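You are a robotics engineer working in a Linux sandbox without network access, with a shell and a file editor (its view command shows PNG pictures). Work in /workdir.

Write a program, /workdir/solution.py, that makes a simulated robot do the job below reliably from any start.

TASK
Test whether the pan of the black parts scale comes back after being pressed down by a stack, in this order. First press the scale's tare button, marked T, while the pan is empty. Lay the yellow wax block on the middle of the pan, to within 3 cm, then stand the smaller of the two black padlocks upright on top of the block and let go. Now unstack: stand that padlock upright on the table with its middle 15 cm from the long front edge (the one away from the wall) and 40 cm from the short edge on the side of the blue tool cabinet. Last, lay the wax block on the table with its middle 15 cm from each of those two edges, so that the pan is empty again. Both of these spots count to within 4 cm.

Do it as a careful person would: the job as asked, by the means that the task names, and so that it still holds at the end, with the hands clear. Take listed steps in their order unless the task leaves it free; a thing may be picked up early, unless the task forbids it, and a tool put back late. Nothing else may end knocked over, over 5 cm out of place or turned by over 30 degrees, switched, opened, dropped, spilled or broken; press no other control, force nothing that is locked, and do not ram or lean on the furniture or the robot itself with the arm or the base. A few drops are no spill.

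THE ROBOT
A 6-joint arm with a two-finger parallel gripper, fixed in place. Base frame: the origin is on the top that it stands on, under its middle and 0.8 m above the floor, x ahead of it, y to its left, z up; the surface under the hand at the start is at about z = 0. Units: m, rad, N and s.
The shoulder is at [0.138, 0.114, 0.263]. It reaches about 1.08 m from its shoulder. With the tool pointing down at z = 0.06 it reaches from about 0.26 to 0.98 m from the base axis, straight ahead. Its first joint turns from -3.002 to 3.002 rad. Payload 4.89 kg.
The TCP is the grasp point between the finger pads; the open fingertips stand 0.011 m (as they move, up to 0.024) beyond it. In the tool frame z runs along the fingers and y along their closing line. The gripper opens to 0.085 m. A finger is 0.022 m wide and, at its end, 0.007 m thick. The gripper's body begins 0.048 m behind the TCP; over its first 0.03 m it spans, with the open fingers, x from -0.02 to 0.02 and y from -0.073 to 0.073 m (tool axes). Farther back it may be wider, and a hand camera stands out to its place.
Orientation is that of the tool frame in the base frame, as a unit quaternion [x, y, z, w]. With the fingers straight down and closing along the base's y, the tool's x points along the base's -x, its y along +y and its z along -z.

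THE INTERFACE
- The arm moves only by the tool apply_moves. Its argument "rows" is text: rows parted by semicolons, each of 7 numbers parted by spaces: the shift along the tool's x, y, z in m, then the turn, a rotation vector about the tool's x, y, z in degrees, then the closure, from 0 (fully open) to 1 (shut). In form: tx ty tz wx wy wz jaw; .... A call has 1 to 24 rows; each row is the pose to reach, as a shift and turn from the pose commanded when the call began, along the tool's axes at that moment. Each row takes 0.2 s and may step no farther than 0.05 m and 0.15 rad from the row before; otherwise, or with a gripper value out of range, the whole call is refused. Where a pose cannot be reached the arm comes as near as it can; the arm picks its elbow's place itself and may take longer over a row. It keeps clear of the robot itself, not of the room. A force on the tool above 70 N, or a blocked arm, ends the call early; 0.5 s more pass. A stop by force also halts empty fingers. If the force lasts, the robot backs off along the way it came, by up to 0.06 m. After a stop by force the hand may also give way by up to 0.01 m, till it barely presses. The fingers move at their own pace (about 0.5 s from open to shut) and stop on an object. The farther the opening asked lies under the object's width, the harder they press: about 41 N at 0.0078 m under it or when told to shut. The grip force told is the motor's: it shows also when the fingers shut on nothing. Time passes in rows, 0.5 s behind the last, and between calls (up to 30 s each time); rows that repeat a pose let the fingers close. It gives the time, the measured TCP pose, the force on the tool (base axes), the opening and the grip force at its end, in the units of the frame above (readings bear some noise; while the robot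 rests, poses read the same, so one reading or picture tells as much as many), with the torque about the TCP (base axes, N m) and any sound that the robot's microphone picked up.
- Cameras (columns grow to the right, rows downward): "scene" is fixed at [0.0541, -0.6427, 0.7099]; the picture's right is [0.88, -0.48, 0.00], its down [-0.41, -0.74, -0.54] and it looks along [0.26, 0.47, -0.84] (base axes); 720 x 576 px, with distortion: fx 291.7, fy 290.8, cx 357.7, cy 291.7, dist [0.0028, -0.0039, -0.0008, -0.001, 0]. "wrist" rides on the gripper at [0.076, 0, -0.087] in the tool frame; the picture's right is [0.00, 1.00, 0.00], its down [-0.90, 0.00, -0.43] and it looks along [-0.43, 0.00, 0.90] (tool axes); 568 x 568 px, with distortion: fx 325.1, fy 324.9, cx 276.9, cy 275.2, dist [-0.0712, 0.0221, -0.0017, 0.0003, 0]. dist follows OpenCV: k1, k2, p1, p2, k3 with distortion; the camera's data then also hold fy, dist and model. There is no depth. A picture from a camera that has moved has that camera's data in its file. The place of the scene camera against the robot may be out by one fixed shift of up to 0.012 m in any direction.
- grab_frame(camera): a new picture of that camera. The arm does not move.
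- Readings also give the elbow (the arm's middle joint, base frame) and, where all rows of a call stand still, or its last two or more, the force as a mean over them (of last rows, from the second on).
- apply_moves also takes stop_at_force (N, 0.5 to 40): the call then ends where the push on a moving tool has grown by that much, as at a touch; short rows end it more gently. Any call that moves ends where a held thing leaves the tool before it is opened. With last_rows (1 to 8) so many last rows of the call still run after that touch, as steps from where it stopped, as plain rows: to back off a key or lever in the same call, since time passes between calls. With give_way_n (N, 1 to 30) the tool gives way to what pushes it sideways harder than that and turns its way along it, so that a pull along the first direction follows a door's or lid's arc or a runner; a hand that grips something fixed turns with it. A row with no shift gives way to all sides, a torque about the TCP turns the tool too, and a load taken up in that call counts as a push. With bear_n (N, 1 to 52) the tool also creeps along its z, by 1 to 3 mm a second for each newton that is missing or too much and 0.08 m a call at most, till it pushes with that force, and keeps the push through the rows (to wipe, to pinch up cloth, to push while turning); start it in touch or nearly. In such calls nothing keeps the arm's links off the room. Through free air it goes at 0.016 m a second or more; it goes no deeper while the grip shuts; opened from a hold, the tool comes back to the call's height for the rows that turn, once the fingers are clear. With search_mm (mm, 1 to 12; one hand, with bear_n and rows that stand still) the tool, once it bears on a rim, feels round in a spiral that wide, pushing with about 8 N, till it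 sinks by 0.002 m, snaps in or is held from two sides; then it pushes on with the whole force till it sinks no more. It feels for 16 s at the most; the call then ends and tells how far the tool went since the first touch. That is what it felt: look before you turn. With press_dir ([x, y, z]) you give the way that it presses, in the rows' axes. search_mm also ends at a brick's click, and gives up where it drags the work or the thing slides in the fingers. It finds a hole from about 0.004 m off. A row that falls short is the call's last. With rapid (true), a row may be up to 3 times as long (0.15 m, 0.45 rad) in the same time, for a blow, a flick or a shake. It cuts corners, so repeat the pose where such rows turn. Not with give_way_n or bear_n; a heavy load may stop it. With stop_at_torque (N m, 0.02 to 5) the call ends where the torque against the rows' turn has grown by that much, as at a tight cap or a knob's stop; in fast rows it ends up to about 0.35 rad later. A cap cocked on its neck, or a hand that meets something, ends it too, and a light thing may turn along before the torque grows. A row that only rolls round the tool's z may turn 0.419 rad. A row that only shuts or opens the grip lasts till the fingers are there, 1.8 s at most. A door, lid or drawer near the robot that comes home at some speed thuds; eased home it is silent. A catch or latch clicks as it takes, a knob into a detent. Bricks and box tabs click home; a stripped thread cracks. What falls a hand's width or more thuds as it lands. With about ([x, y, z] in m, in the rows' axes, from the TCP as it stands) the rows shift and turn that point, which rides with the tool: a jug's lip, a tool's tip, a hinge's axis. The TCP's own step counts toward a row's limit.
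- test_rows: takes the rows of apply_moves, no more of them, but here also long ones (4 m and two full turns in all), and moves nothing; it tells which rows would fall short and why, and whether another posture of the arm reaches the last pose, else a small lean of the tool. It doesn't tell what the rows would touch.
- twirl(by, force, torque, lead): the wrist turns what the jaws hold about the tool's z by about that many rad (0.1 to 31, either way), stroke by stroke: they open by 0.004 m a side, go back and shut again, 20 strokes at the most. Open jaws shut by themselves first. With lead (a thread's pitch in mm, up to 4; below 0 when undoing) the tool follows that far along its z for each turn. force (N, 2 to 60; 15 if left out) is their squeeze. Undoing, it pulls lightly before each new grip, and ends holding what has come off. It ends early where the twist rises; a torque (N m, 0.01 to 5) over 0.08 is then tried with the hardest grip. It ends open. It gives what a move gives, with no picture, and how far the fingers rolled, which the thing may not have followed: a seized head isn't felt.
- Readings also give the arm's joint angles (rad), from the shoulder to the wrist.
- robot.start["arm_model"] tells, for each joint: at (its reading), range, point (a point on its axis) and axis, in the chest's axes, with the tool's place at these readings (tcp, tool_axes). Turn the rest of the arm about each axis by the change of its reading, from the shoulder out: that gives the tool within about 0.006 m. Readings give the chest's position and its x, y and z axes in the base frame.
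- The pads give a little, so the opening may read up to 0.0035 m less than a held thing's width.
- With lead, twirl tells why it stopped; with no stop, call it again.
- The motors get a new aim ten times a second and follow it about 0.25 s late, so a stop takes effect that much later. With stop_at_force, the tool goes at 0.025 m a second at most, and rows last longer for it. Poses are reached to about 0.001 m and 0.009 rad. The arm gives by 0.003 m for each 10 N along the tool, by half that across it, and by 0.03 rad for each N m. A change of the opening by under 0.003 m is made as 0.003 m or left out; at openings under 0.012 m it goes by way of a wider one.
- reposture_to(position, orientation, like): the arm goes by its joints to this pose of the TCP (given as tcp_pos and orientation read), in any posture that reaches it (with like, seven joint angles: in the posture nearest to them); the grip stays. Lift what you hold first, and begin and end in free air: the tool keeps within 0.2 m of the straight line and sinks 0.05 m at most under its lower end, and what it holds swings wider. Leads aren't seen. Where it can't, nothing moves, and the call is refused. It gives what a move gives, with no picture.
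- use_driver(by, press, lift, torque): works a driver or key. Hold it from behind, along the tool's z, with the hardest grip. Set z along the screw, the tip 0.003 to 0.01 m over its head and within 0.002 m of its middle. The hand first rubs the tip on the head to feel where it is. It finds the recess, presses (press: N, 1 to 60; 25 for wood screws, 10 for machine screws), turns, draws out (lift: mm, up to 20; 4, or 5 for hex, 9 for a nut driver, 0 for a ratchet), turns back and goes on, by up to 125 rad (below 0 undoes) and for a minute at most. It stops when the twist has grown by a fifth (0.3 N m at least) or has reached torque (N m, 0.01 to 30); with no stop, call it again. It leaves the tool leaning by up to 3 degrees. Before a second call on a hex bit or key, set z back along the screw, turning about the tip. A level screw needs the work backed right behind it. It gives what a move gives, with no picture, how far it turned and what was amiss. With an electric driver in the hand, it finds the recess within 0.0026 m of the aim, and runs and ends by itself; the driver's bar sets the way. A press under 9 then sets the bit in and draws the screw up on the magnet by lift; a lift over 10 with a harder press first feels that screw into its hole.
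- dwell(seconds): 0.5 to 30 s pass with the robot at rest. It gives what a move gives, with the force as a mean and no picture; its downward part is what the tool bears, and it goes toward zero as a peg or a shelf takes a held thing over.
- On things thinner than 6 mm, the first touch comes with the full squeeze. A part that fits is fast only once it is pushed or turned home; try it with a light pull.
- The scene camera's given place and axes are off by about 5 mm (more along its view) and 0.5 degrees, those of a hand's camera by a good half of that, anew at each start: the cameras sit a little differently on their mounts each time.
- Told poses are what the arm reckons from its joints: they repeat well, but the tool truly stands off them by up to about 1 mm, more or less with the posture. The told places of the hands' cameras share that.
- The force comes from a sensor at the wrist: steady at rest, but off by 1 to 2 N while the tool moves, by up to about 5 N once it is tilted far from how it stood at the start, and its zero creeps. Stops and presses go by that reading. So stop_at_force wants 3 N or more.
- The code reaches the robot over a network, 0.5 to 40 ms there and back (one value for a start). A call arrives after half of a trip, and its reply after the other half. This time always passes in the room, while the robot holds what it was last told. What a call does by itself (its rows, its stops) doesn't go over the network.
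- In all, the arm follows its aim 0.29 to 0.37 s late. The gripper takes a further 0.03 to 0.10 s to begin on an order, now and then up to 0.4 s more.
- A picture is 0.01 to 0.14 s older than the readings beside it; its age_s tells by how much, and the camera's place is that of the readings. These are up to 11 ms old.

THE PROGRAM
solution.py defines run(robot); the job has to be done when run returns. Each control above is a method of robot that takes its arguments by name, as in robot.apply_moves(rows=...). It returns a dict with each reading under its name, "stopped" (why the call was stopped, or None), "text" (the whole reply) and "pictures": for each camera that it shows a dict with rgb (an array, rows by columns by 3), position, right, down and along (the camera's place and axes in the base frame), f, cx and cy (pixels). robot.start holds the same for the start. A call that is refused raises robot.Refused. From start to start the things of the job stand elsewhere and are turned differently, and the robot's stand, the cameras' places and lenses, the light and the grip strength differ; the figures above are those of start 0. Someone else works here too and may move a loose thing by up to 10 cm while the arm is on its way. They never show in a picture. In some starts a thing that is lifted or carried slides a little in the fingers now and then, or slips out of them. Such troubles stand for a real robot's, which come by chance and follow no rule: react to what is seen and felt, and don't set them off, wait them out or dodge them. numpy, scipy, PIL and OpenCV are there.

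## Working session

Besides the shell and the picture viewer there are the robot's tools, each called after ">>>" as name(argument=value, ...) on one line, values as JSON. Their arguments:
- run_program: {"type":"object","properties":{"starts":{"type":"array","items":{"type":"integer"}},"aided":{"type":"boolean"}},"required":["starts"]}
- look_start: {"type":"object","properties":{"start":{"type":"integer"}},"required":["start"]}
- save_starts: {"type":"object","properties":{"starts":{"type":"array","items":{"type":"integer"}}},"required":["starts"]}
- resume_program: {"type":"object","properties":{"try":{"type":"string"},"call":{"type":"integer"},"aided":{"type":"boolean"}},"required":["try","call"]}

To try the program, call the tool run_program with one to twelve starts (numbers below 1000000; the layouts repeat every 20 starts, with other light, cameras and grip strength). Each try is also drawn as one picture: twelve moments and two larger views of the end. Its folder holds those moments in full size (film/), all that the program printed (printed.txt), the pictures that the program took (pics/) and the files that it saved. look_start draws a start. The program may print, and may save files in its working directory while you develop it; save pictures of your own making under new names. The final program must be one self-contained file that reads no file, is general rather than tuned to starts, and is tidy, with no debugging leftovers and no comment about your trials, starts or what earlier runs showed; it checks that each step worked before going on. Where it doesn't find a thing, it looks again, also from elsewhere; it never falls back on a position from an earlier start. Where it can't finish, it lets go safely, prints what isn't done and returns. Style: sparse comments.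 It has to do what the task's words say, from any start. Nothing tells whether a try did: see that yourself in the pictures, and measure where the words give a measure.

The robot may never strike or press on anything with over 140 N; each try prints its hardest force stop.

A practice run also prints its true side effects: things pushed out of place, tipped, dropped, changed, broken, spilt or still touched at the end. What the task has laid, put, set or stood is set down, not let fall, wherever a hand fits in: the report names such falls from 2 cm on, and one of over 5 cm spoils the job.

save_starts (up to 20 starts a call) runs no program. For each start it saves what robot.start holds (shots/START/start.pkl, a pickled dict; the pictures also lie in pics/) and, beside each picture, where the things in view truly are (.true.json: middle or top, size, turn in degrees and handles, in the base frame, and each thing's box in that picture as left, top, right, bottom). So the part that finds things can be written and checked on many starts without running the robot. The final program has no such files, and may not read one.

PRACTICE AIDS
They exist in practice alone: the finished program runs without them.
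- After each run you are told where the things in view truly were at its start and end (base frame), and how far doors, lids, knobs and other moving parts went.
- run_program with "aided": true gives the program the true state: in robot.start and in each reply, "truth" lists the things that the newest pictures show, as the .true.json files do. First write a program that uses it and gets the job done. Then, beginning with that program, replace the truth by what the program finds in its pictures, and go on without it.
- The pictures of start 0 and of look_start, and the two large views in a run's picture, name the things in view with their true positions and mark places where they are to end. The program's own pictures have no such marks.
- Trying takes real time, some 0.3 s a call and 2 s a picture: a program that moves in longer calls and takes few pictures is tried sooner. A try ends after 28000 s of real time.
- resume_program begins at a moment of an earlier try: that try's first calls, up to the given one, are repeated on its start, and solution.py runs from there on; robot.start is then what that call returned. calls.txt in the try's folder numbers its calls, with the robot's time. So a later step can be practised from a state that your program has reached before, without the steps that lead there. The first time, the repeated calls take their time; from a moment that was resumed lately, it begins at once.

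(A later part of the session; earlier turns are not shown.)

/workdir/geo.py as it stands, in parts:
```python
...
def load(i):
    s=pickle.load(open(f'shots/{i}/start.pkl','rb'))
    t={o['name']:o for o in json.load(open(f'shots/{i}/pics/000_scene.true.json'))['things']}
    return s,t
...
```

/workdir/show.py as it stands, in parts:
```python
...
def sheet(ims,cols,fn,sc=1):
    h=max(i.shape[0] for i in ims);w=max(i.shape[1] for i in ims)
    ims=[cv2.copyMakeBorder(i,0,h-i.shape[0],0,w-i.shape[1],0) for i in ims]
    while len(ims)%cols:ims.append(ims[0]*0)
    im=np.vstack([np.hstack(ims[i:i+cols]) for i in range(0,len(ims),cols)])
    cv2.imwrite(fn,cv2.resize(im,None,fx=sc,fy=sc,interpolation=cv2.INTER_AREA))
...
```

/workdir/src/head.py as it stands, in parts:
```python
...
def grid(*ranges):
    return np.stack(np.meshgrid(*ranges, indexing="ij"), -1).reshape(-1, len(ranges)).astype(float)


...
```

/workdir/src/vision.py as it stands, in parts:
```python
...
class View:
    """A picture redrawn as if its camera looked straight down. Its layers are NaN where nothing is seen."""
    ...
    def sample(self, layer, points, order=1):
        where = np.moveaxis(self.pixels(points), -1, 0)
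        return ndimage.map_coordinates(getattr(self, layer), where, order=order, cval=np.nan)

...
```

```bash
cd /workdir && cat src/vision.py && cat ev.py e1.py data.py geo.py
```

```text
# ---------------------------------------------------------------- pictures

class View:
    """A picture redrawn as if its camera looked straight down. Its layers are NaN where nothing is seen."""

    def __init__(self, picture, shift=0.0, hand=(), focal=325, half=430):
        self.eye = np.array(picture["position"]) + shift
        self.focal, self.half = focal, half
        axes = np.array([picture["right"], picture["down"], picture["along"]])
        steps = np.arange(-half, half + 1) / focal
        rays = grid(steps, steps, [-1]).reshape(len(steps), len(steps), 3) @ axes.T
        source = self.through_lens(picture, rays).astype(np.float32)
        source[rays[..., 2] < 0.45 * np.linalg.norm(rays, axis=-1)] = -10
        image = np.ascontiguousarray(picture["rgb"], np.float32)
        clear = np.ones(image.shape[:2], np.uint8)
        for part in hand:
            corners = self.through_lens(picture, (part - self.eye) @ axes.T)
            cv2.fillConvexPoly(clear, cv2.convexHull(corners.astype(np.int32)), 0)
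        clear = cv2.erode(clear, np.ones((7, 7), np.uint8), borderValue=0)
        self.seen = cv2.remap(clear, source, None, cv2.INTER_NEAREST) > 0
        image = cv2.remap(image, source, None, cv2.INTER_LINEAR, borderMode=cv2.BORDER_REPLICATE)
        self.red, self.green, self.blue = cv2.split(cv2.GaussianBlur(image, (0, 0), 0.7))

    @staticmethod
    def through_lens(picture, rays):
        k1, k2, p1, p2, k3 = picture.get("dist", np.zeros(5))
        depth = np.maximum(rays[..., 2], 1e-3)
        x, y = rays[..., 0] / depth, rays[..., 1] / depth
        r2 = np.minimum(x * x + y * y, 4)
        radial = 1 + r2 * (k1 + r2 * (k2 + r2 * k3))
        x, y = (x * radial + 2 * p1 * x * y + p2 * (r2 + 2 * x * x),
                y * radial + 2 * p2 * x * y + p1 * (r2 + 2 * y * y))
        return np.stack([picture["cx"] + picture["f"] * x, picture["cy"] + picture.get("fy", picture["f"]) * y], -1)

    def pixel_size(self, z):
        return (self.eye[2] - z) / self.focal

    def pixels(self, points):
        return (points[..., :2] - self.eye[:2]) / self.pixel_size(points[..., 2:]) + self.half

    def sample(self, layer, points, order=1):
        where = np.moveaxis(self.pixels(points), -1, 0)
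        return ndimage.map_coordinates(getattr(self, layer), where, order=order, cval=np.nan)

    def masked(self, values):
        return np.where(self.seen, values, np.nan).astype(np.float32)

    @cached_property
    def warm(self):
        """1 on wood and wax, 0 on all that is grey, black or blue."""
        chroma = self.red - self.blue
        return self.masked(ramp(chroma / (self.red + 10), 0.2, 0.42) * ramp(chroma, 15, 50))

    @cached_property
    def level(self):
        wood = self.red[self.warm > 0.9]
        return np.percentile(wood, 70) if wood.size > 500 else 200.0

    @cached_property
    def cold(self):
        return 1 - self.warm

    @cached_property
    def light(self):
        return self.masked(np.log(self.green + 20))

    @cached_property
    def vivid(self):
        return self.masked(0.5 * np.log(np.maximum(self.red - self.blue, 0) + 40))

    @cached_property
    def yellow(self):
        return self.masked((self.green - self.blue) / np.maximum(self.red - self.blue, 30))

    @cached_property
    def steel_blue(self):
        return self.masked((self.red < 0.65 * self.blue) & (self.green > 0.62 * self.red + 0.38 * self.blue)
                           & (self.green < self.blue) & (self.blue > 30))

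    @cached_property
    def dark(self):
        return self.masked(ramp(np.maximum(self.red, 2 * self.blue - self.red) / self.level, 0.55, 0.32))

    @cached_property
    def dim(self):
        return self.masked(-np.log(self.red / self.level + 0.2))

    @cached_property
    def glint(self):
        """1 on thin bright metal."""
        millimetre = 0.001 / self.pixel_size(0.04)
        blue = cv2.GaussianBlur(np.minimum(self.blue, self.green), (0, 0), 1.1 * millimetre)
        disc = cv2.getStructuringElement(cv2.MORPH_ELLIPSE, (int(11 * millimetre) | 1,) * 2)
        return self.masked(np.tanh(cv2.morphologyEx(blue, cv2.MORPH_TOPHAT, disc) / (0.35 * self.level)))


def mean_seen(values, least=0.6):
    """Mean over the last axis, marked down if less than the given share of it is seen."""
    return np.nansum(values, -1) / np.maximum(np.isfinite(values).sum(-1), least * values.shape[-1])


def climb(score, start, step, halvings=4):
    """Pattern search for the best parameters nearby; score rates many sets of them at once."""
    moves = grid(*[(0, -size, size) if size else (0,) for size in step])
    for _ in range(40):
        values = score(start + moves)
        best = np.argmax(values)
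        start = start + moves[best]
        if best == 0:
            moves, halvings = moves / 2, halvings - 1
            if not halvings:
                break
    return start, values[best]


def outline(corners, flat=None, count=64):
    """Points round a convex body whose corners appear at flat, with their outward normals."""
    flat = corners[:, :2] if flat is None else flat
    ring = cv2.convexHull(flat.astype(np.float32), returnPoints=False)[:, 0]
    ring = np.r_[ring, ring[0]]
    sides = np.diff(flat[ring], axis=0)
    lengths = np.linalg.norm(sides, axis=1)
    run = np.r_[0, np.cumsum(lengths)]
    along = (np.arange(count) + 0.5) / count * run[-1]
    side = np.searchsorted(run, along) - 1
    points = np.column_stack([np.interp(along, run, values) for values in corners[ring].T])
    return points, np.c_[sides[side, 1], -sides[side, 0], np.zeros(count)] / lengths[side, None]


def rectangle(size, centre=(0, 0, 0)):
    return grid((-size[0] / 2, size[0] / 2), (-size[1] / 2, size[1] / 2), [0]) + centre


def drop(view, layer, places, edge, band):
    """How much a layer falls from inside to outside at each point of an outline."""
    points, normals = edge
    offsets = band * np.array([-1, -0.6, -0.25, 0.25, 0.6, 1])
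    values = view.sample(layer, placed(places, points[:, None] + offsets[:, None] * normals[:, None]))
    return values[..., :3].mean(-1) - values[..., 3:].mean(-1)


def find_rectangles(view, layers, size, z, cell, count):
    """Places where some layer falls across all four sides of a level rectangle at height z."""
    shrink = min(view.pixel_size(z) / cell, 1)
    images = [cv2.resize(getattr(view, name), None, fx=shrink, fy=shrink, interpolation=cv2.INTER_AREA)
              for name in layers]
    width = len(images[0])
    cell = view.pixel_size(z) * len(view.seen) / width
    middle = (width - 1) / 2
    best, best_yaw = np.zeros((2, width, width), np.float32)
    a, b = (int(round(length / 2 / cell)) for length in size[:2])
    for yaw in range(0, 180, 5):
        turn = cv2.getRotationMatrix2D((middle, middle), -yaw, 1)
        sides = np.zeros((4, width, width), np.float32)
        for image in images:
            turned = cv2.warpAffine(image, turn, (width, width), borderValue=np.nan)
            for axis, reach, box in ((0, a, (2 * b - 1, 1)), (1, b, (1, 2 * a - 1))):
                fall = np.nan_to_num(np.roll(turned, 1, axis) - np.roll(turned, -1, axis))
                fall = cv2.blur(np.clip(fall, -0.25, 0.25), box)
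                for k, sign in enumerate((1, -1)):
                    sides[2 * axis + k] = np.maximum(sides[2 * axis + k], sign * np.roll(fall, -sign * reach, axis))
        score = cv2.warpAffine(np.prod(sides + 0.01, 0) ** 0.25, turn, (width, width),
                               flags=cv2.WARP_INVERSE_MAP | cv2.INTER_LINEAR)
        best_yaw[score > best] = yaw * DEG
        best = np.maximum(best, score)
    peaks = np.argwhere((best == ndimage.maximum_filter(best, b)) & (best > 0.02))
    peaks = peaks[np.argsort(-best[tuple(peaks.T)])[:count]]
    return [np.r_[view.eye[:2] + (peak - middle) * cell, z, best_yaw[tuple(peak)]] for peak in peaks]


def camera_shift(shots):
    """Where the hand camera truly sits against its told place (tool axes), from how it sees the open fingers."""
    cases = []
    for picture, position, axes, opening in shots:
        view = View(picture)
        for finger in hand_parts(opening)[:2]:
            corners = position + finger @ axes.T
            cases.append((view, axes, outline(corners, view.pixels(corners))))
    shift = np.zeros(3)
    for band in (0.008, 0.003, 0.001):
        def score(shifts):
            return sum(mean_seen(drop(view, "cold", np.c_[-shifts @ axes.T, np.zeros(len(shifts))], edge, band))
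                       for view, axes, edge in cases)
        shift, _ = climb(score, shift, [band / 3] * 3, 3)
    return shift if np.linalg.norm(shift) < 0.012 else np.zeros(3)


# ---------------------------------------------------------------- finding things

@dataclass
class Table:
    """Placed at its front corner by the cabinet, x along the front edge; back is the sign of y toward the wall."""
    place: np.ndarray
    back: float

    def point(self, from_side, from_front):
        return placed(self.place, [from_side, self.back * from_front, 0.0])

    def inset(self, points):
        """How far points lie inside the edges."""
        inside = local(self.place, points)[..., :2] * [1, self.back]
        return np.minimum(inside, TABLE - inside).min(-1)


def find_table(view):
    steps = np.arange(-1.6, 1.6, 0.02)
    floor = grid(steps, steps, [0])
    wood = ndimage.binary_opening((view.sample("warm", floor) > 0.7).reshape(len(steps), -1), iterations=2)
    if wood.sum() < 300:
        return None
    edge = outline(rectangle(TABLE), count=120)
    offsets = np.arange(-0.4, 0.41, 0.08)
    guesses = grid(offsets, offsets, [0], np.arange(0, 180, 7.5) * DEG) + np.r_[np.median(floor[wood.ravel()], 0), 0]

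    def score(places, band):
        return mean_seen(drop(view, "warm", places, edge, band), 1)

    place = guesses[np.argmax(score(guesses, 0.15))]
    for band in (0.15, 0.05):
        place, fit = climb(lambda places: score(places, band), place, [0.02, 0.02, 0, 2 * DEG])
    beyond = grid(TABLE[0] / 2 + np.arange(0.05, 0.6, 0.02), np.arange(-0.9, 0.91, 0.02), [0])
    blue = {end: np.nan_to_num(view.sample("steel_blue", placed(place, beyond * [end, 1, 1]))) for end in (1, -1)}
    end = max(blue, key=lambda key: blue[key].sum())
    if fit < 0.25 or blue[end].mean() < 0.03:
        return None
    wall = np.sign(blue[end] @ beyond[:, 1])                # the cabinet stands against the wall
    corner = placed(place, [end * TABLE[0] / 2, -wall * TABLE[1] / 2, 0])
    return Table(np.r_[corner, place[3] + np.pi * (end > 0)], -wall * end)


def fit_table(views, table):
    """Fits the two edges at the corner; also tells how clearly the fainter one shows."""
    along = np.linspace(0.02, 0.6, 50)
    points = np.r_[grid(along, [0], [0]), grid([0], table.back * along, [0])]
    edge = points, np.repeat([[0, -table.back, 0], [-1, 0, 0]], len(along), 0)

    def clearness(places, band):
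        falls = np.stack([drop(view, "warm", places, edge, band) for view in views], -1)
        return mean_seen(falls, 0.001).reshape(len(places), 2, -1).mean(-1)

    place = table.place
    for band in (0.08, 0.03, 0.01, 0.004):
        place, _ = climb(lambda places: clearness(places, band).sum(1), place, [band / 3, band / 3, 0, band / 3], 3)
    return Table(place, table.back), clearness(place[None], 0.008).min()


def fit_scale(views, place):
    """Fits the outline, then turns the scale so that its display and its T are where they show."""
    arc = np.array([direction(angle) for angle in np.arange(0, 360, 15) * DEG])
    corners = rectangle(SCALE - 0.036, [0, 0, SCALE[2] - 0.002])[:, None] + 0.018 * arc
    edge = outline(corners.reshape(-1, 3), count=100)
    for band in (0.012, 0.004):
        def score(places):
            return mean_seen(np.concatenate([drop(view, "cold", places, edge, band) for view in views], -1),
                             0.5 / len(views))
        place, fit = climb(score, place, [band / 3, band / 3, 0, band * 3])
    display = outline(rectangle([0.06, 0.024], DISPLAY))
    letter = BUTTON + np.r_[grid([-0.002, 0, 0.002], [0.003], [0]), grid([0], [-0.003, -0.001, 0.001], [0])]

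    def marks(place):
        lit = [drop(view, "light", place, display, 0.004) for view in views]
        white = [view.sample("light", placed(place, letter))
                 - np.median(view.sample("light", placed(place, BUTTON + 0.0065 * arc))) for view in views]
        return min(mean_seen(np.concatenate(values), 0.05) for values in (lit, white))

    place = max((place, place + [0, 0, 0, np.pi]), key=marks)
    return Thing(SCALE, place, score=fit * ramp(marks(place), 0, 0.15))


def find_scale(view):
    places = find_rectangles(view, ["cold"], SCALE, SCALE[2], 0.005, 2)
    return [fit_scale([view], place * [1, 1, 0, 1]) for place in places]


def fit_wax(views, wax, free_height=False):
    """Fits the top face. The score is near 1 for a plain yellow face with an edge all round."""
    size = wax.extent - [0.002, 0.002, 0.0005]
    edge = outline(rectangle(size, size[2] * UP))

    def falls(view, places, width):
        band = width * view.pixel_size(wax.top)
        return np.maximum(drop(view, "light", places, edge, band), drop(view, "vivid", places, edge, band))

    place = wax.place
    for width in (6, 3):
        def score(places):
            return sum(mean_seen(np.arcsinh(falls(view, places, width) / 0.1)) for view in views)
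        place, _ = climb(score, place, [0.0015, 0.0015, 0.002 * free_height, 2 * DEG], 3)
    face = placed(place, grid(np.linspace(-0.42, 0.42, 11), np.linspace(-0.4, 0.4, 7), [1]) * size)
    scores = []
    for view in views:
        hue = view.sample("yellow", face)
        if np.isfinite(hue).mean() < 0.5:
            scores.append(0.0)
            continue
        wood = np.median(np.r_[view.yellow[view.warm > 0.9], 0.55])
        edged = mean_seen(ramp(falls(view, place, 4), 0.02, 0.1), 0.8)
        scores.append(edged * ramp(np.nanpercentile(hue, 15) - wood, -0.04, 0.03)
                      * ramp(np.nanmean(view.sample("warm", face)), 0.3, 0.6))
    return Thing(WAX, place, wax.stance, min(scores))


def find_wax(view, support, stances=(UPRIGHT,), floors=(0.0, SCALE[2])):
    found = []
    for stance, floor in itertools.product(stances, floors):
        extent = np.abs(STANCES[stance] @ WAX)
        for place in find_rectangles(view, ["light", "vivid"], extent - 0.002, floor + extent[2], 0.0025, 4):
            place[2] = floor
            if support(placed(place, rectangle(extent))).max() >= floor >= support(placed(place, rectangle(extent))).min():
                found.append(fit_wax([view], Thing(WAX, place, stance)))
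    return found


def padlock_shape(size, stance):
    """Points on the body's skin, inside the body and along the shackle, in the frame of the place."""
    width, thickness, height = size
    angles = np.arange(0, 360, 15) * DEG
    section = np.c_[np.cos(angles), np.sin(angles)]
    section = np.sign(section) * np.abs(section) ** 0.55 * [width / 2, thickness / 2]
    skin = np.array([(x, y, z) for z in (-height / 2, height / 2) for x, y in section])
    if stance == FLAT:
        core = grid([-0.36, 0, 0.36], [0.3], [-0.38, 0, 0.38]) * size
    else:
        core = grid([-0.3, 0, 0.3], [-0.36, 0.36], [-0.3, 0.3]) * size
    radius = 0.305 * width
    angles = np.linspace(0, np.pi, 9)
    shackle = np.c_[radius * np.cos(angles), 0 * angles, height / 2 + radius * (0.66 + np.sin(angles))]
    if stance == UPRIGHT:
        shackle = shackle[1:-1]
    else:
        shackle = np.r_[shackle, grid([-radius, radius], [0], [height / 2 + 0.3 * radius])]
    lift = np.abs(STANCES[stance] @ size)[2] / 2 * UP
    return [points @ STANCES[stance].T + lift for points in (skin, core, shackle)]


def fit_padlock(views, padlock, free_height=False):
    """Fits the dark body, its outline and the bright shackle. On a dark ground the outline adds nothing."""
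    skin, core, shackle = padlock_shape(padlock.size, padlock.stance)
    place = padlock.place
    for band in (0.004, 0.002):
        edges = [outline(skin, view.pixels(placed(place, skin)), 40) for view in views]

        def scores(places):
            return np.array([(mean_seen(np.tanh(drop(view, "dim", places, edge, band) / 0.7), 0.8)
                              + mean_seen(view.sample("glint", placed(places, shackle)), 0.8))
                             * ramp(mean_seen(view.sample("dark", placed(places, core)), 0.8), 0.1, 0.6)
                             for view, edge in zip(views, edges)])
        place, _ = climb(lambda places: scores(places).mean(0), place,
                         [band / 2, band / 2, 0.002 * free_height, 5 * DEG], 3)
    return Thing(padlock.size, place, padlock.stance, scores(place[None]).mean())


def find_padlocks(views, support, middle, reach, count=4):
    """The best fits of the small padlock, in any stance, round a point."""
    steps = np.arange(-reach, reach, 0.003)
    spots = grid(middle[0] + steps, middle[1] + steps, [0])
    spots[:, 2] = support(spots)
    spots = spots[spots[:, 2] >= 0]
    near = grid([-0.005, 0.005], [-0.005, 0.005], [0.012])
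    darkness = np.concatenate([view.sample("dark", spots[:, None] + near, 0) for view in views], -1)
    spots = spots[mean_seen(darkness, 0.5) > 0.45]
    found = []
    for stance in range(3) if len(spots) else ():
        _, core, shackle = padlock_shape(PADLOCK, stance)
        yaws = np.arange(0, 180 if stance == UPRIGHT else 360, 12) * DEG
        scores = np.array([sum(mean_seen(view.sample("glint", spots[:, None] + shackle @ turn_z(yaw).T, 0), 1)
                               * ramp(mean_seen(view.sample("dark", spots[:, None] + core @ turn_z(yaw).T, 0), 1), 0.1, 0.7)
                               for view in views) for yaw in yaws])
        best = scores.max(0)
        for _ in range(count):
            k = np.argmax(best)
            if best[k] < 0.15 * len(views):
                break
            found.append(fit_padlock(views, Thing(PADLOCK, np.r_[spots[k], yaws[scores[:, k].argmax()]], stance)))
            best[np.linalg.norm(spots - spots[k], axis=1) < 0.012] = 0
    return found


def best_of(things, least):
    best = max(things, key=lambda thing: thing.score, default=None)
    return best if best is not None and best.score >= least else None
import time,sys
exec(open('src/head.py').read()+open('src/vision.py').read())
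from data import *
from geo import load
np.set_printoptions(precision=1,suppress=True,linewidth=200)
def shot(p,rd):return p,np.array(rd['tcp_pos']),Rotation.from_quat(rd['orientation']).as_matrix(),rd['grip_width']
def mk(s,shift):
    p,pos,R,w=s;return View(p,R@shift,[pos+q@R.T for q in hand_parts(w)])
def corner(T):return np.array(T['wooden table top']['top'])+.78*direction(-45*DEG)-.435*direction(45*DEG)
def err(t,o,sym=180):return np.r_[(t.centre-o['centre'])*1000,(t.place[3]/DEG-o['yaw']+sym/2)%sym-sym/2]
def calib(d):
    f=d+'/shift.npy'
    if not os.path.exists(f):np.save(f,camera_shift([shot(p,rd) for i,tag,c,p,T,rd in list(frames(d,lambda t,c:c=='wrist'))[:5]]))
    return np.load(f)
def supp(T,wax=True):
    tb=Table(np.r_[corner(T),135*DEG],-1);sc=Thing(SCALE,np.r_[np.array(T['parts scale pan']['top'][:2])-.0127,0,-45*DEG]);w=T['wax block']
    w=Thing(WAX,np.r_[w['centre'][:2],w['foot_top_z'][0],w['yaw']*DEG])
    return lambda P:np.where(w.covers(P)&wax,w.top,np.where(sc.covers(P),.018,np.where(tb.inset(P)>0,0,-1.)))
from ev import *
out=[]
for i in range(60):
    s,T=load(i);v=View(s['pictures']['scene'],focal=110);t=find_table(v)
    if t is None:print(i,'none');continue
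    out.append(np.r_[(t.place[:2]-corner(T)[:2])*1000,wrap(t.place[3]-135*DEG)/DEG,t.back])
out=np.array(out);print(out.min(0),out.max(0),out.std(0))
for d in runs('003')+runs('007'):
    t0=time.time();F=list(frames(d,lambda t,c:t in('start','survey','corner','scale','button')));T=F[-1][4]
    tb=find_table(View(F[0][3],focal=110));sh=calib(d);V=[mk(shot(f[3],f[5]),sh) for f in F[1:]]
    tb,q=fit_table(V,tb);s=best_of(find_scale(V[-2]),0);s0=best_of(find_scale(mk(shot(F[-2][3],F[-2][5]),0*sh)),0)
    print(d[5:],sh*1000,'table',(tb.place[:2]-corner(T)[:2])*1000,'%.2f %.2f'%(wrap(tb.place[3]-135*DEG)/DEG,q),'scale',err(s,T['parts scale'],360),'%.2f'%s.score,'raw',err(s0,T['parts scale'],360)[:2],'%.1f'%(time.time()-t0))
import pickle,json,glob,cv2,numpy as np,os
def pic(f):
    p=json.load(open(f[:-3]+'json'));p={k:(np.array(v,float) if isinstance(v,list) else v) for k,v in p.items()}
    p['rgb']=cv2.imread(f)[...,::-1].copy();return p
def frames(d,want=lambda tag,c:True):
    L=pickle.load(open(d+'/log.pkl','rb'));T={};fs=iter(sorted(glob.glob(d+'/pics/*.png')))
    for i,(n,tag,kw,r) in enumerate(L):
        T=dict(T,**{o['name']:o for o in r.get('truth',[])})
        if 'tcp_pos' in r:rd=r
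        for c in r['cams']:
            f=next(fs);assert c in f
            if want(tag,c):yield i,tag,c,pic(f),T,rd
def runs(pat):return sorted(glob.glob(f'runs/{pat}*'),key=lambda d:(d.split('_')[0],int(d.split('start')[1].split('_')[0])))
import pickle,json,cv2,numpy as np
def load(i):
    s=pickle.load(open(f'shots/{i}/start.pkl','rb'))
    t={o['name']:o for o in json.load(open(f'shots/{i}/pics/000_scene.true.json'))['things']}
    return s,t
def KR(p):
    K=np.array([[p['f'],0,p['cx']],[0,p['fy'],p['cy']],[0,0,1]]);R=np.array([p['right'],p['down'],p['along']]);return K,R
def proj(p,X):
    K,R=KR(p);Y=(np.asarray(X,float).reshape(-1,3)-p['position'])@R.T
    return cv2.projectPoints(Y,np.zeros(3),np.zeros(3),K,np.array(p['dist'],float))[0].reshape(-1,2)
def ray(p,uv):
    K,R=KR(p);n=cv2.undistortPoints(np.array(uv,float).reshape(-1,1,2),K,np.array(p['dist'],float)).reshape(-1,2)
    d=np.c_[n,np.ones(len(n))]@R;return d/np.linalg.norm(d,axis=1)[:,None]
```

```bash
cd /workdir && cat src/spy.py src/collect.py src/exp2.py show.py
```

```text
import pickle
class Spy:
    def __init__(s,robot):
        s.r=robot;s.start=robot.start;s.Refused=robot.Refused;s.log=[];s.T={};s.tag='start';s.note('start',{},robot.start)
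    def note(s,n,kw,r):
        t=r.get('truth',[]);t=t.get('things',[]) if isinstance(t,dict) else t
        for o in t:s.T[o['name']]=o
        d={k:v for k,v in r.items() if k!='pictures'};d['cams']=list(r.get('pictures',{}))
        s.log.append((n,s.tag,kw,d));return r
    def __getattr__(s,n):
        return lambda **kw:s.note(n,kw,getattr(s.r,n)(**kw))
def run(robot):
    spy=Spy(robot)
    try: job(spy)
    finally: pickle.dump(spy.log,open('log.pkl','wb'))

import pickle
class Spy:
    def __init__(s,robot):
        s.r=robot;s.start=robot.start;s.Refused=robot.Refused;s.log=[];s.T={};s.tag='start';s.note('start',{},robot.start)
    def note(s,n,kw,r):
        t=r.get('truth',[]);t=t.get('things',[]) if isinstance(t,dict) else t
        for o in t:s.T[o['name']]=o
        d={k:v for k,v in r.items() if k!='pictures'};d['cams']=list(r.get('pictures',{}))
        s.log.append((n,s.tag,kw,d));return r
    def __getattr__(s,n):
        return lambda **kw:s.note(n,kw,getattr(s.r,n)(**kw))
def run(robot):
    spy=Spy(robot)
    try: job(spy)
    finally: pickle.dump(spy.log,open('log.pkl','wb'))
def job(spy):
    arm=Arm(spy);arm.angles=np.array([np.pi,0,0]);T=spy.T;tl=27*DEG
    rng=np.random.default_rng(int(spy.start['pictures']['wrist']['rgb'].sum()))
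    def look(tag,c='wrist'):
        spy.tag=tag;spy.grab_frame(camera=c)
    def view(p,h,tag,heading=None):
        c=[]
        for back in (0,.04,.08,.12,.16):
            for hd in (np.arange(0,6.28,.1) if heading is None else [heading]):
                q=np.r_[0,0,0,hd,tl,0];q[:3]=np.r_[p[:2],h]-back*direction(np.arctan2(p[1],p[0]))-tool_axes(q)@[.076,0,-.087]
                if arm.reaches(q):c.append((back*30+abs(arm.unwound(q)[3]-arm.pose[3])+.5*abs(arm.joints(q)[5]-2.5),tuple(q)))
        arm.travel(np.array(min(c)[1]),.15);look(tag)
    c=np.array(T['wooden table top']['top']);u=np.array([.7071,-.7071,0]);v=np.array([.7071,.7071,0]);corner=c+.78*u-.435*v
    gw=corner-.15*u+.15*v;gp=corner-.4*u+.15*v
    j=lambda s:np.r_[rng.normal(0,s,2),0]
    view(c+.15*u+j(.02),.36,'survey');view(gp+j(.02),.36,'survey');view(gw+j(.02),.36,'corner');look('scene','scene')
    pan=np.array(T['parts scale pan']['top']);view(pan-.02*v-.05*u+j(.015),.30,'scale')
    b=np.array(T['parts scale tare button']['handles'][0]);view(b,.19,'button')
    def at(p,tilt=tl,lean=0):
        c=[np.r_[p,hd,tilt,lean] for hd in np.arange(0,6.28,.05)]
        return min([q for q in c if arm.reaches(q) and arm.reaches(at_height(q,.15))],key=lambda q:abs(arm.joints(q)[5]-2.8))
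    q=at(b+.026*UP,32*DEG);q[:3]=b-tool_axes(q)@[-.011,0,.024];arm.grip(0);spy.tag='press'
    arm.travel(at_height(q,q[2]+.01),.08);arm.line(at_height(q,q[2]-.008),.1,stop_at_force=8);arm.line(at_height(q,.15));arm.grip(OPEN)
    def pick(name,z,w,op,off):
        for k in range(3):
            arm.grip(OPEN);p=np.array(T[name]['centre']);view(p+j(.025),.30,'high '+name)
            p=np.array(T[name]['centre']);view(p+j(.003),.26,'mid '+name)
            p=np.array(T[name]['centre']);c=[];z0=T[name]['foot_top_z'][0]
            if T[name]['tilt']>20: raise Failed('fell over')
            for flip,dy,lean,t in itertools.product((0,np.pi),(0,-4,4,-8,8),(0,-4,4,-8,8,-12,12),(27,32)):
                h=T[name]['yaw']*DEG+flip+dy*DEG;q=np.r_[p[:2]-off*direction(h)[:2],z+z0+abs(lean)*.0005,h,t*DEG,lean*DEG]
                if arm.reaches(q) and arm.reaches(at_height(q,.15)):c.append((abs(dy)*.5+abs(lean)+t-27+abs(arm.joints(q)[5]-2.5)*.3,tuple(q)))
            q=np.array(min(c)[1]);arm.travel(at_height(q,q[2]+.055),.15);look('near '+name)
            if apart(p,T[name]['centre'])<.003:break
        arm.opening=op;spy.tag='down';arm.line(q,stop_at_force=10);spy.tag='grip';arm.grip(w);look('grip '+name);return q
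    def move(name,z,w,op,off,goal):
        for k in range(4):
            q=pick(name,z,w,op,off);spy.tag='lift'
            st=arm.line(at_height(q,.14))
            if not st:
                look('lift '+name);g=at(goal+z*UP,q[4],q[5]/2);spy.tag='carry';st=arm.travel(at_height(g,.14),.14)
            if not st:
                look('carried '+name);spy.tag='lower';st=arm.line(at_height(g,g[2]+.025))
            if not st:
                spy.tag='place';arm.line(at_height(g,g[2]-.008),.1,stop_at_force=4);look('placed '+name)
            arm.grip(op);arm.line(at_height(arm.pose,.15));arm.grip(OPEN);look('left '+name)
            if not st:return
            look('lost','scene')
    try:
        move('wax block',.029,.045,.078,.004,pan);look('scene','scene')
        move('small padlock',.037,0,.045,.007,pan+.028*UP)
        move('small padlock',.034,0,.045,.007,gp)
        move('wax block',.029,.045,.078,.004,gw);look('scene','scene')
    except Failed as e: print(e)
def job(spy):
    arm=Arm(spy);T=spy.T;tl=27*DEG
    rng=np.random.default_rng(int(spy.start['pictures']['wrist']['rgb'].sum()))
    def look(tag,c='wrist'):
        spy.tag=tag;spy.grab_frame(camera=c)
    def view(p,h,tag,heading=None):
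        c=[]
        for back in (0,.04,.08,.12,.16):
            for hd in (np.arange(0,6.28,.1) if heading is None else [heading]):
                q=np.r_[0,0,0,hd,tl,0];q[:3]=np.r_[p[:2],h]-back*direction(np.arctan2(p[1],p[0]))-tool_axes(q)@[.076,0,-.087]
                if arm.reaches(q):c.append((back*30+abs(arm.unwound(q)[3]-arm.pose[3])+.5*abs(arm.joints(q)[5]-2.5),tuple(q)))
        arm.travel(np.array(min(c)[1]),.15);look(tag)
    c=np.array(T['wooden table top']['top']);u=np.array([.7071,-.7071,0]);v=np.array([.7071,.7071,0]);corner=c+.78*u-.435*v
    gw=corner-.15*u+.15*v;gp=corner-.4*u+.15*v
    j=lambda s:np.r_[rng.normal(0,s,2),0]
    view(c+.15*u+j(.02),.36,'survey');view(gp+j(.02),.36,'survey');view(gw+j(.02),.36,'corner');look('scene','scene')
    pan=np.array(T['parts scale pan']['top']);view(pan-.02*v-.05*u+j(.015),.30,'scale')
    b=np.array(T['parts scale tare button']['handles'][0]);view(b,.19,'button')
    def at(p,tilt=tl,lean=0):
        c=[np.r_[p,hd,tilt,lean] for hd in np.arange(0,6.28,.05)]
        return min([q for q in c if arm.reaches(q) and arm.reaches(at_height(q,.15))],key=lambda q:abs(arm.joints(q)[5]-2.8))
    q=at(b+.026*UP,32*DEG);q[:3]=b-tool_axes(q)@[-.011,0,.024];arm.grip(0);spy.tag='press'
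    arm.travel(at_height(q,q[2]+.01),.08);arm.line(at_height(q,q[2]-.008),.1,stop_at_force=8);arm.line(at_height(q,.15));arm.grip(OPEN)
    def pick(name,z,w,op,off):
        for k in range(3):
            arm.grip(OPEN);p=np.array(T[name]['centre']);view(p+j(.025),.30,'high '+name)
            p=np.array(T[name]['centre']);view(p+j(.003),.26,'mid '+name)
            p=np.array(T[name]['centre']);c=[];z0=T[name]['foot_top_z'][0]
            if T[name]['tilt']>20: raise Failed('fell over')
            for flip,dy,lean,t in itertools.product((0,np.pi),(0,-4,4,-8,8),(0,-4,4,-8,8,-12,12),(27,32)):
                h=T[name]['yaw']*DEG+flip+dy*DEG;q=np.r_[p[:2]-off*direction(h)[:2],z+z0+abs(lean)*.0005,h,t*DEG,lean*DEG]
                if arm.reaches(q) and arm.reaches(at_height(q,.15)):c.append((abs(dy)*.5+abs(lean)+t-27+abs(arm.joints(q)[5]-2.5)*.3,tuple(q)))
            q=np.array(min(c)[1]);arm.travel(at_height(q,q[2]+.055),.15);look('near '+name)
            if apart(p,T[name]['centre'])<.003:break
        arm.opening=op;spy.tag='down';arm.line(q,stop_at_force=10);spy.tag='grip';arm.grip(w);look('grip '+name);return q
    def move(name,z,w,op,off,goal):
        for k in range(4):
            q=pick(name,z,w,op,off);spy.tag='lift'
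            st=arm.line(at_height(q,.14)) or arm.reading['grip_width']<w+.0015
            if not st:
                look('lift '+name);g=at(goal+z*UP,q[4],q[5]/2);spy.tag='carry';st=arm.travel(at_height(g,.14),.14)
            if not st:
                look('carried '+name);spy.tag='lower';st=arm.line(at_height(g,g[2]+.025))
            if not st:
                spy.tag='place';arm.line(at_height(g,g[2]-.008),.1,stop_at_force=4);look('placed '+name)
            arm.grip(op);arm.line(at_height(arm.pose,.15));arm.grip(OPEN);look('left '+name)
            if not st:return
            look('lost','scene')

    def many(tag):
        p=np.array(T['small padlock']['centre'])
        view(p+j(.01),.24,tag);view(p+[-.07,-.05,0],.24,tag);view(p+[-.1,.08,0],.30,tag);view(p+[-.04,0,0],.19,tag)
    mode=int(abs(spy.start['tcp_pos'][0])*1e4+.5)%3;print(mode)
    try:
        move('wax block',.029,.045,.078,.004,pan)
        h=T['wax block']['yaw']*DEG;side=direction(h+np.pi/2);side*=np.sign(side[1])
        move('small padlock',.037,.012,.04,.007,pan+.062*side*(1 if mode else -1));many('on scale')
        q=pick('small padlock',.037,.012,.04,.007);arm.line(at_height(q,.14))
        goal=[pan+.028*UP+.024*side,pan-.04*side-.02*u,pan+.028*UP-.018*side][mode]
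        g=at(goal+.045*UP,32*DEG,25*DEG);arm.travel(at_height(g,.14),.14);arm.line(at_height(g,g[2]-.02),.3,stop_at_force=4)
        arm.grip(.07);arm.line(at_height(g,.15));arm.grip(OPEN);look('x');many('lying')
    except Failed as e: print(e)
import sys,pickle,cv2,numpy as np
def sheet(ims,cols,fn,sc=1):
    h=max(i.shape[0] for i in ims);w=max(i.shape[1] for i in ims)
    ims=[cv2.copyMakeBorder(i,0,h-i.shape[0],0,w-i.shape[1],0) for i in ims]
    while len(ims)%cols:ims.append(ims[0]*0)
    im=np.vstack([np.hstack(ims[i:i+cols]) for i in range(0,len(ims),cols)])
    cv2.imwrite(fn,cv2.resize(im,None,fx=sc,fy=sc,interpolation=cv2.INTER_AREA))
if __name__=='__main__':
    import glob
    d=sys.argv[1];fs=sorted(glob.glob(f'runs/{d}/pics/*.png')+glob.glob(f'runs/{d}/pics/*.jpg'));idx=eval(sys.argv[2]);ims=[]
    for i in idx:
        if i>=len(fs):break
        im=cv2.imread(fs[i]);im=cv2.resize(im,(568,568)) if im.shape[1]!=568 else im
        cv2.putText(im,f'{i} '+fs[i].split('/')[-1],(5,560),0,.8,(0,255,0),2);ims.append(im)
    sheet(ims,int(sys.argv[3]),'v/a.png',float(sys.argv[4]));print(len(fs))
```

```bash
cd /workdir && python -c "
from show import *
sheet([cv2.imread(f'shots/{i}/pics/000_scene.png') for i in (0,4,8,14,16,19)],3,'v/a.png',0.85)"; python show.py $(ls runs | grep 007_start27) "range(0,48)" 8 0.42; cp v/a.png v/b.png; python -c "
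from show import *
sheet([cv2.imread(f'shots/{i}/pics/000_scene.png') for i in (0,4,8,14,16,19)],3,'v/a.png',0.85)"; ls runs
```

```text
24
002_start0
002_start7
003_start0
003_start1
003_start11
003_start12
003_start14
003_start15
003_start19
003_start2
003_start3
003_start4
003_start6
003_start8
006_start13
007_start20
007_start24
007_start25
007_start27
007_start29
007_start33
```

View /workdir/v/a.png

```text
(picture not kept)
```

View /workdir/v/b.png

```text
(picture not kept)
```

```bash
cd /workdir && cat > e2.py <<'E'
from ev import *
from show import sheet
def top(v,layer=None,c=(0.4,0),r=1.4,st=.008,z=0):
    s=np.arange(-r,r,st);P=grid(c[0]+s,c[1]+s,[z])
    if layer:im=np.nan_to_num(v.sample(layer,P)*255,nan=80).reshape(len(s),-1);im=np.dstack([im]*3)
    else:im=np.dstack([np.nan_to_num(v.sample(k,P)*np.isfinite(v.sample('warm',P))).reshape(len(s),-1) for k in('blue','green','red')])
    return np.ascontiguousarray(np.clip(im,0,255).astype(np.uint8)[::-1,::-1])
if __name__=='__main__':
    ims=[]
    for i in (0,4,8,14,16):
        s,T=load(i);v=View(s['pictures']['scene'],focal=110);ims+=[top(v),top(v,'warm'),top(v,'steel_blue')]
    sheet([ims[k] for j in range(3) for k in range(j,15,3)],5,'v/a.png',1)
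E
python e2.py
```

```text
(no output)
```

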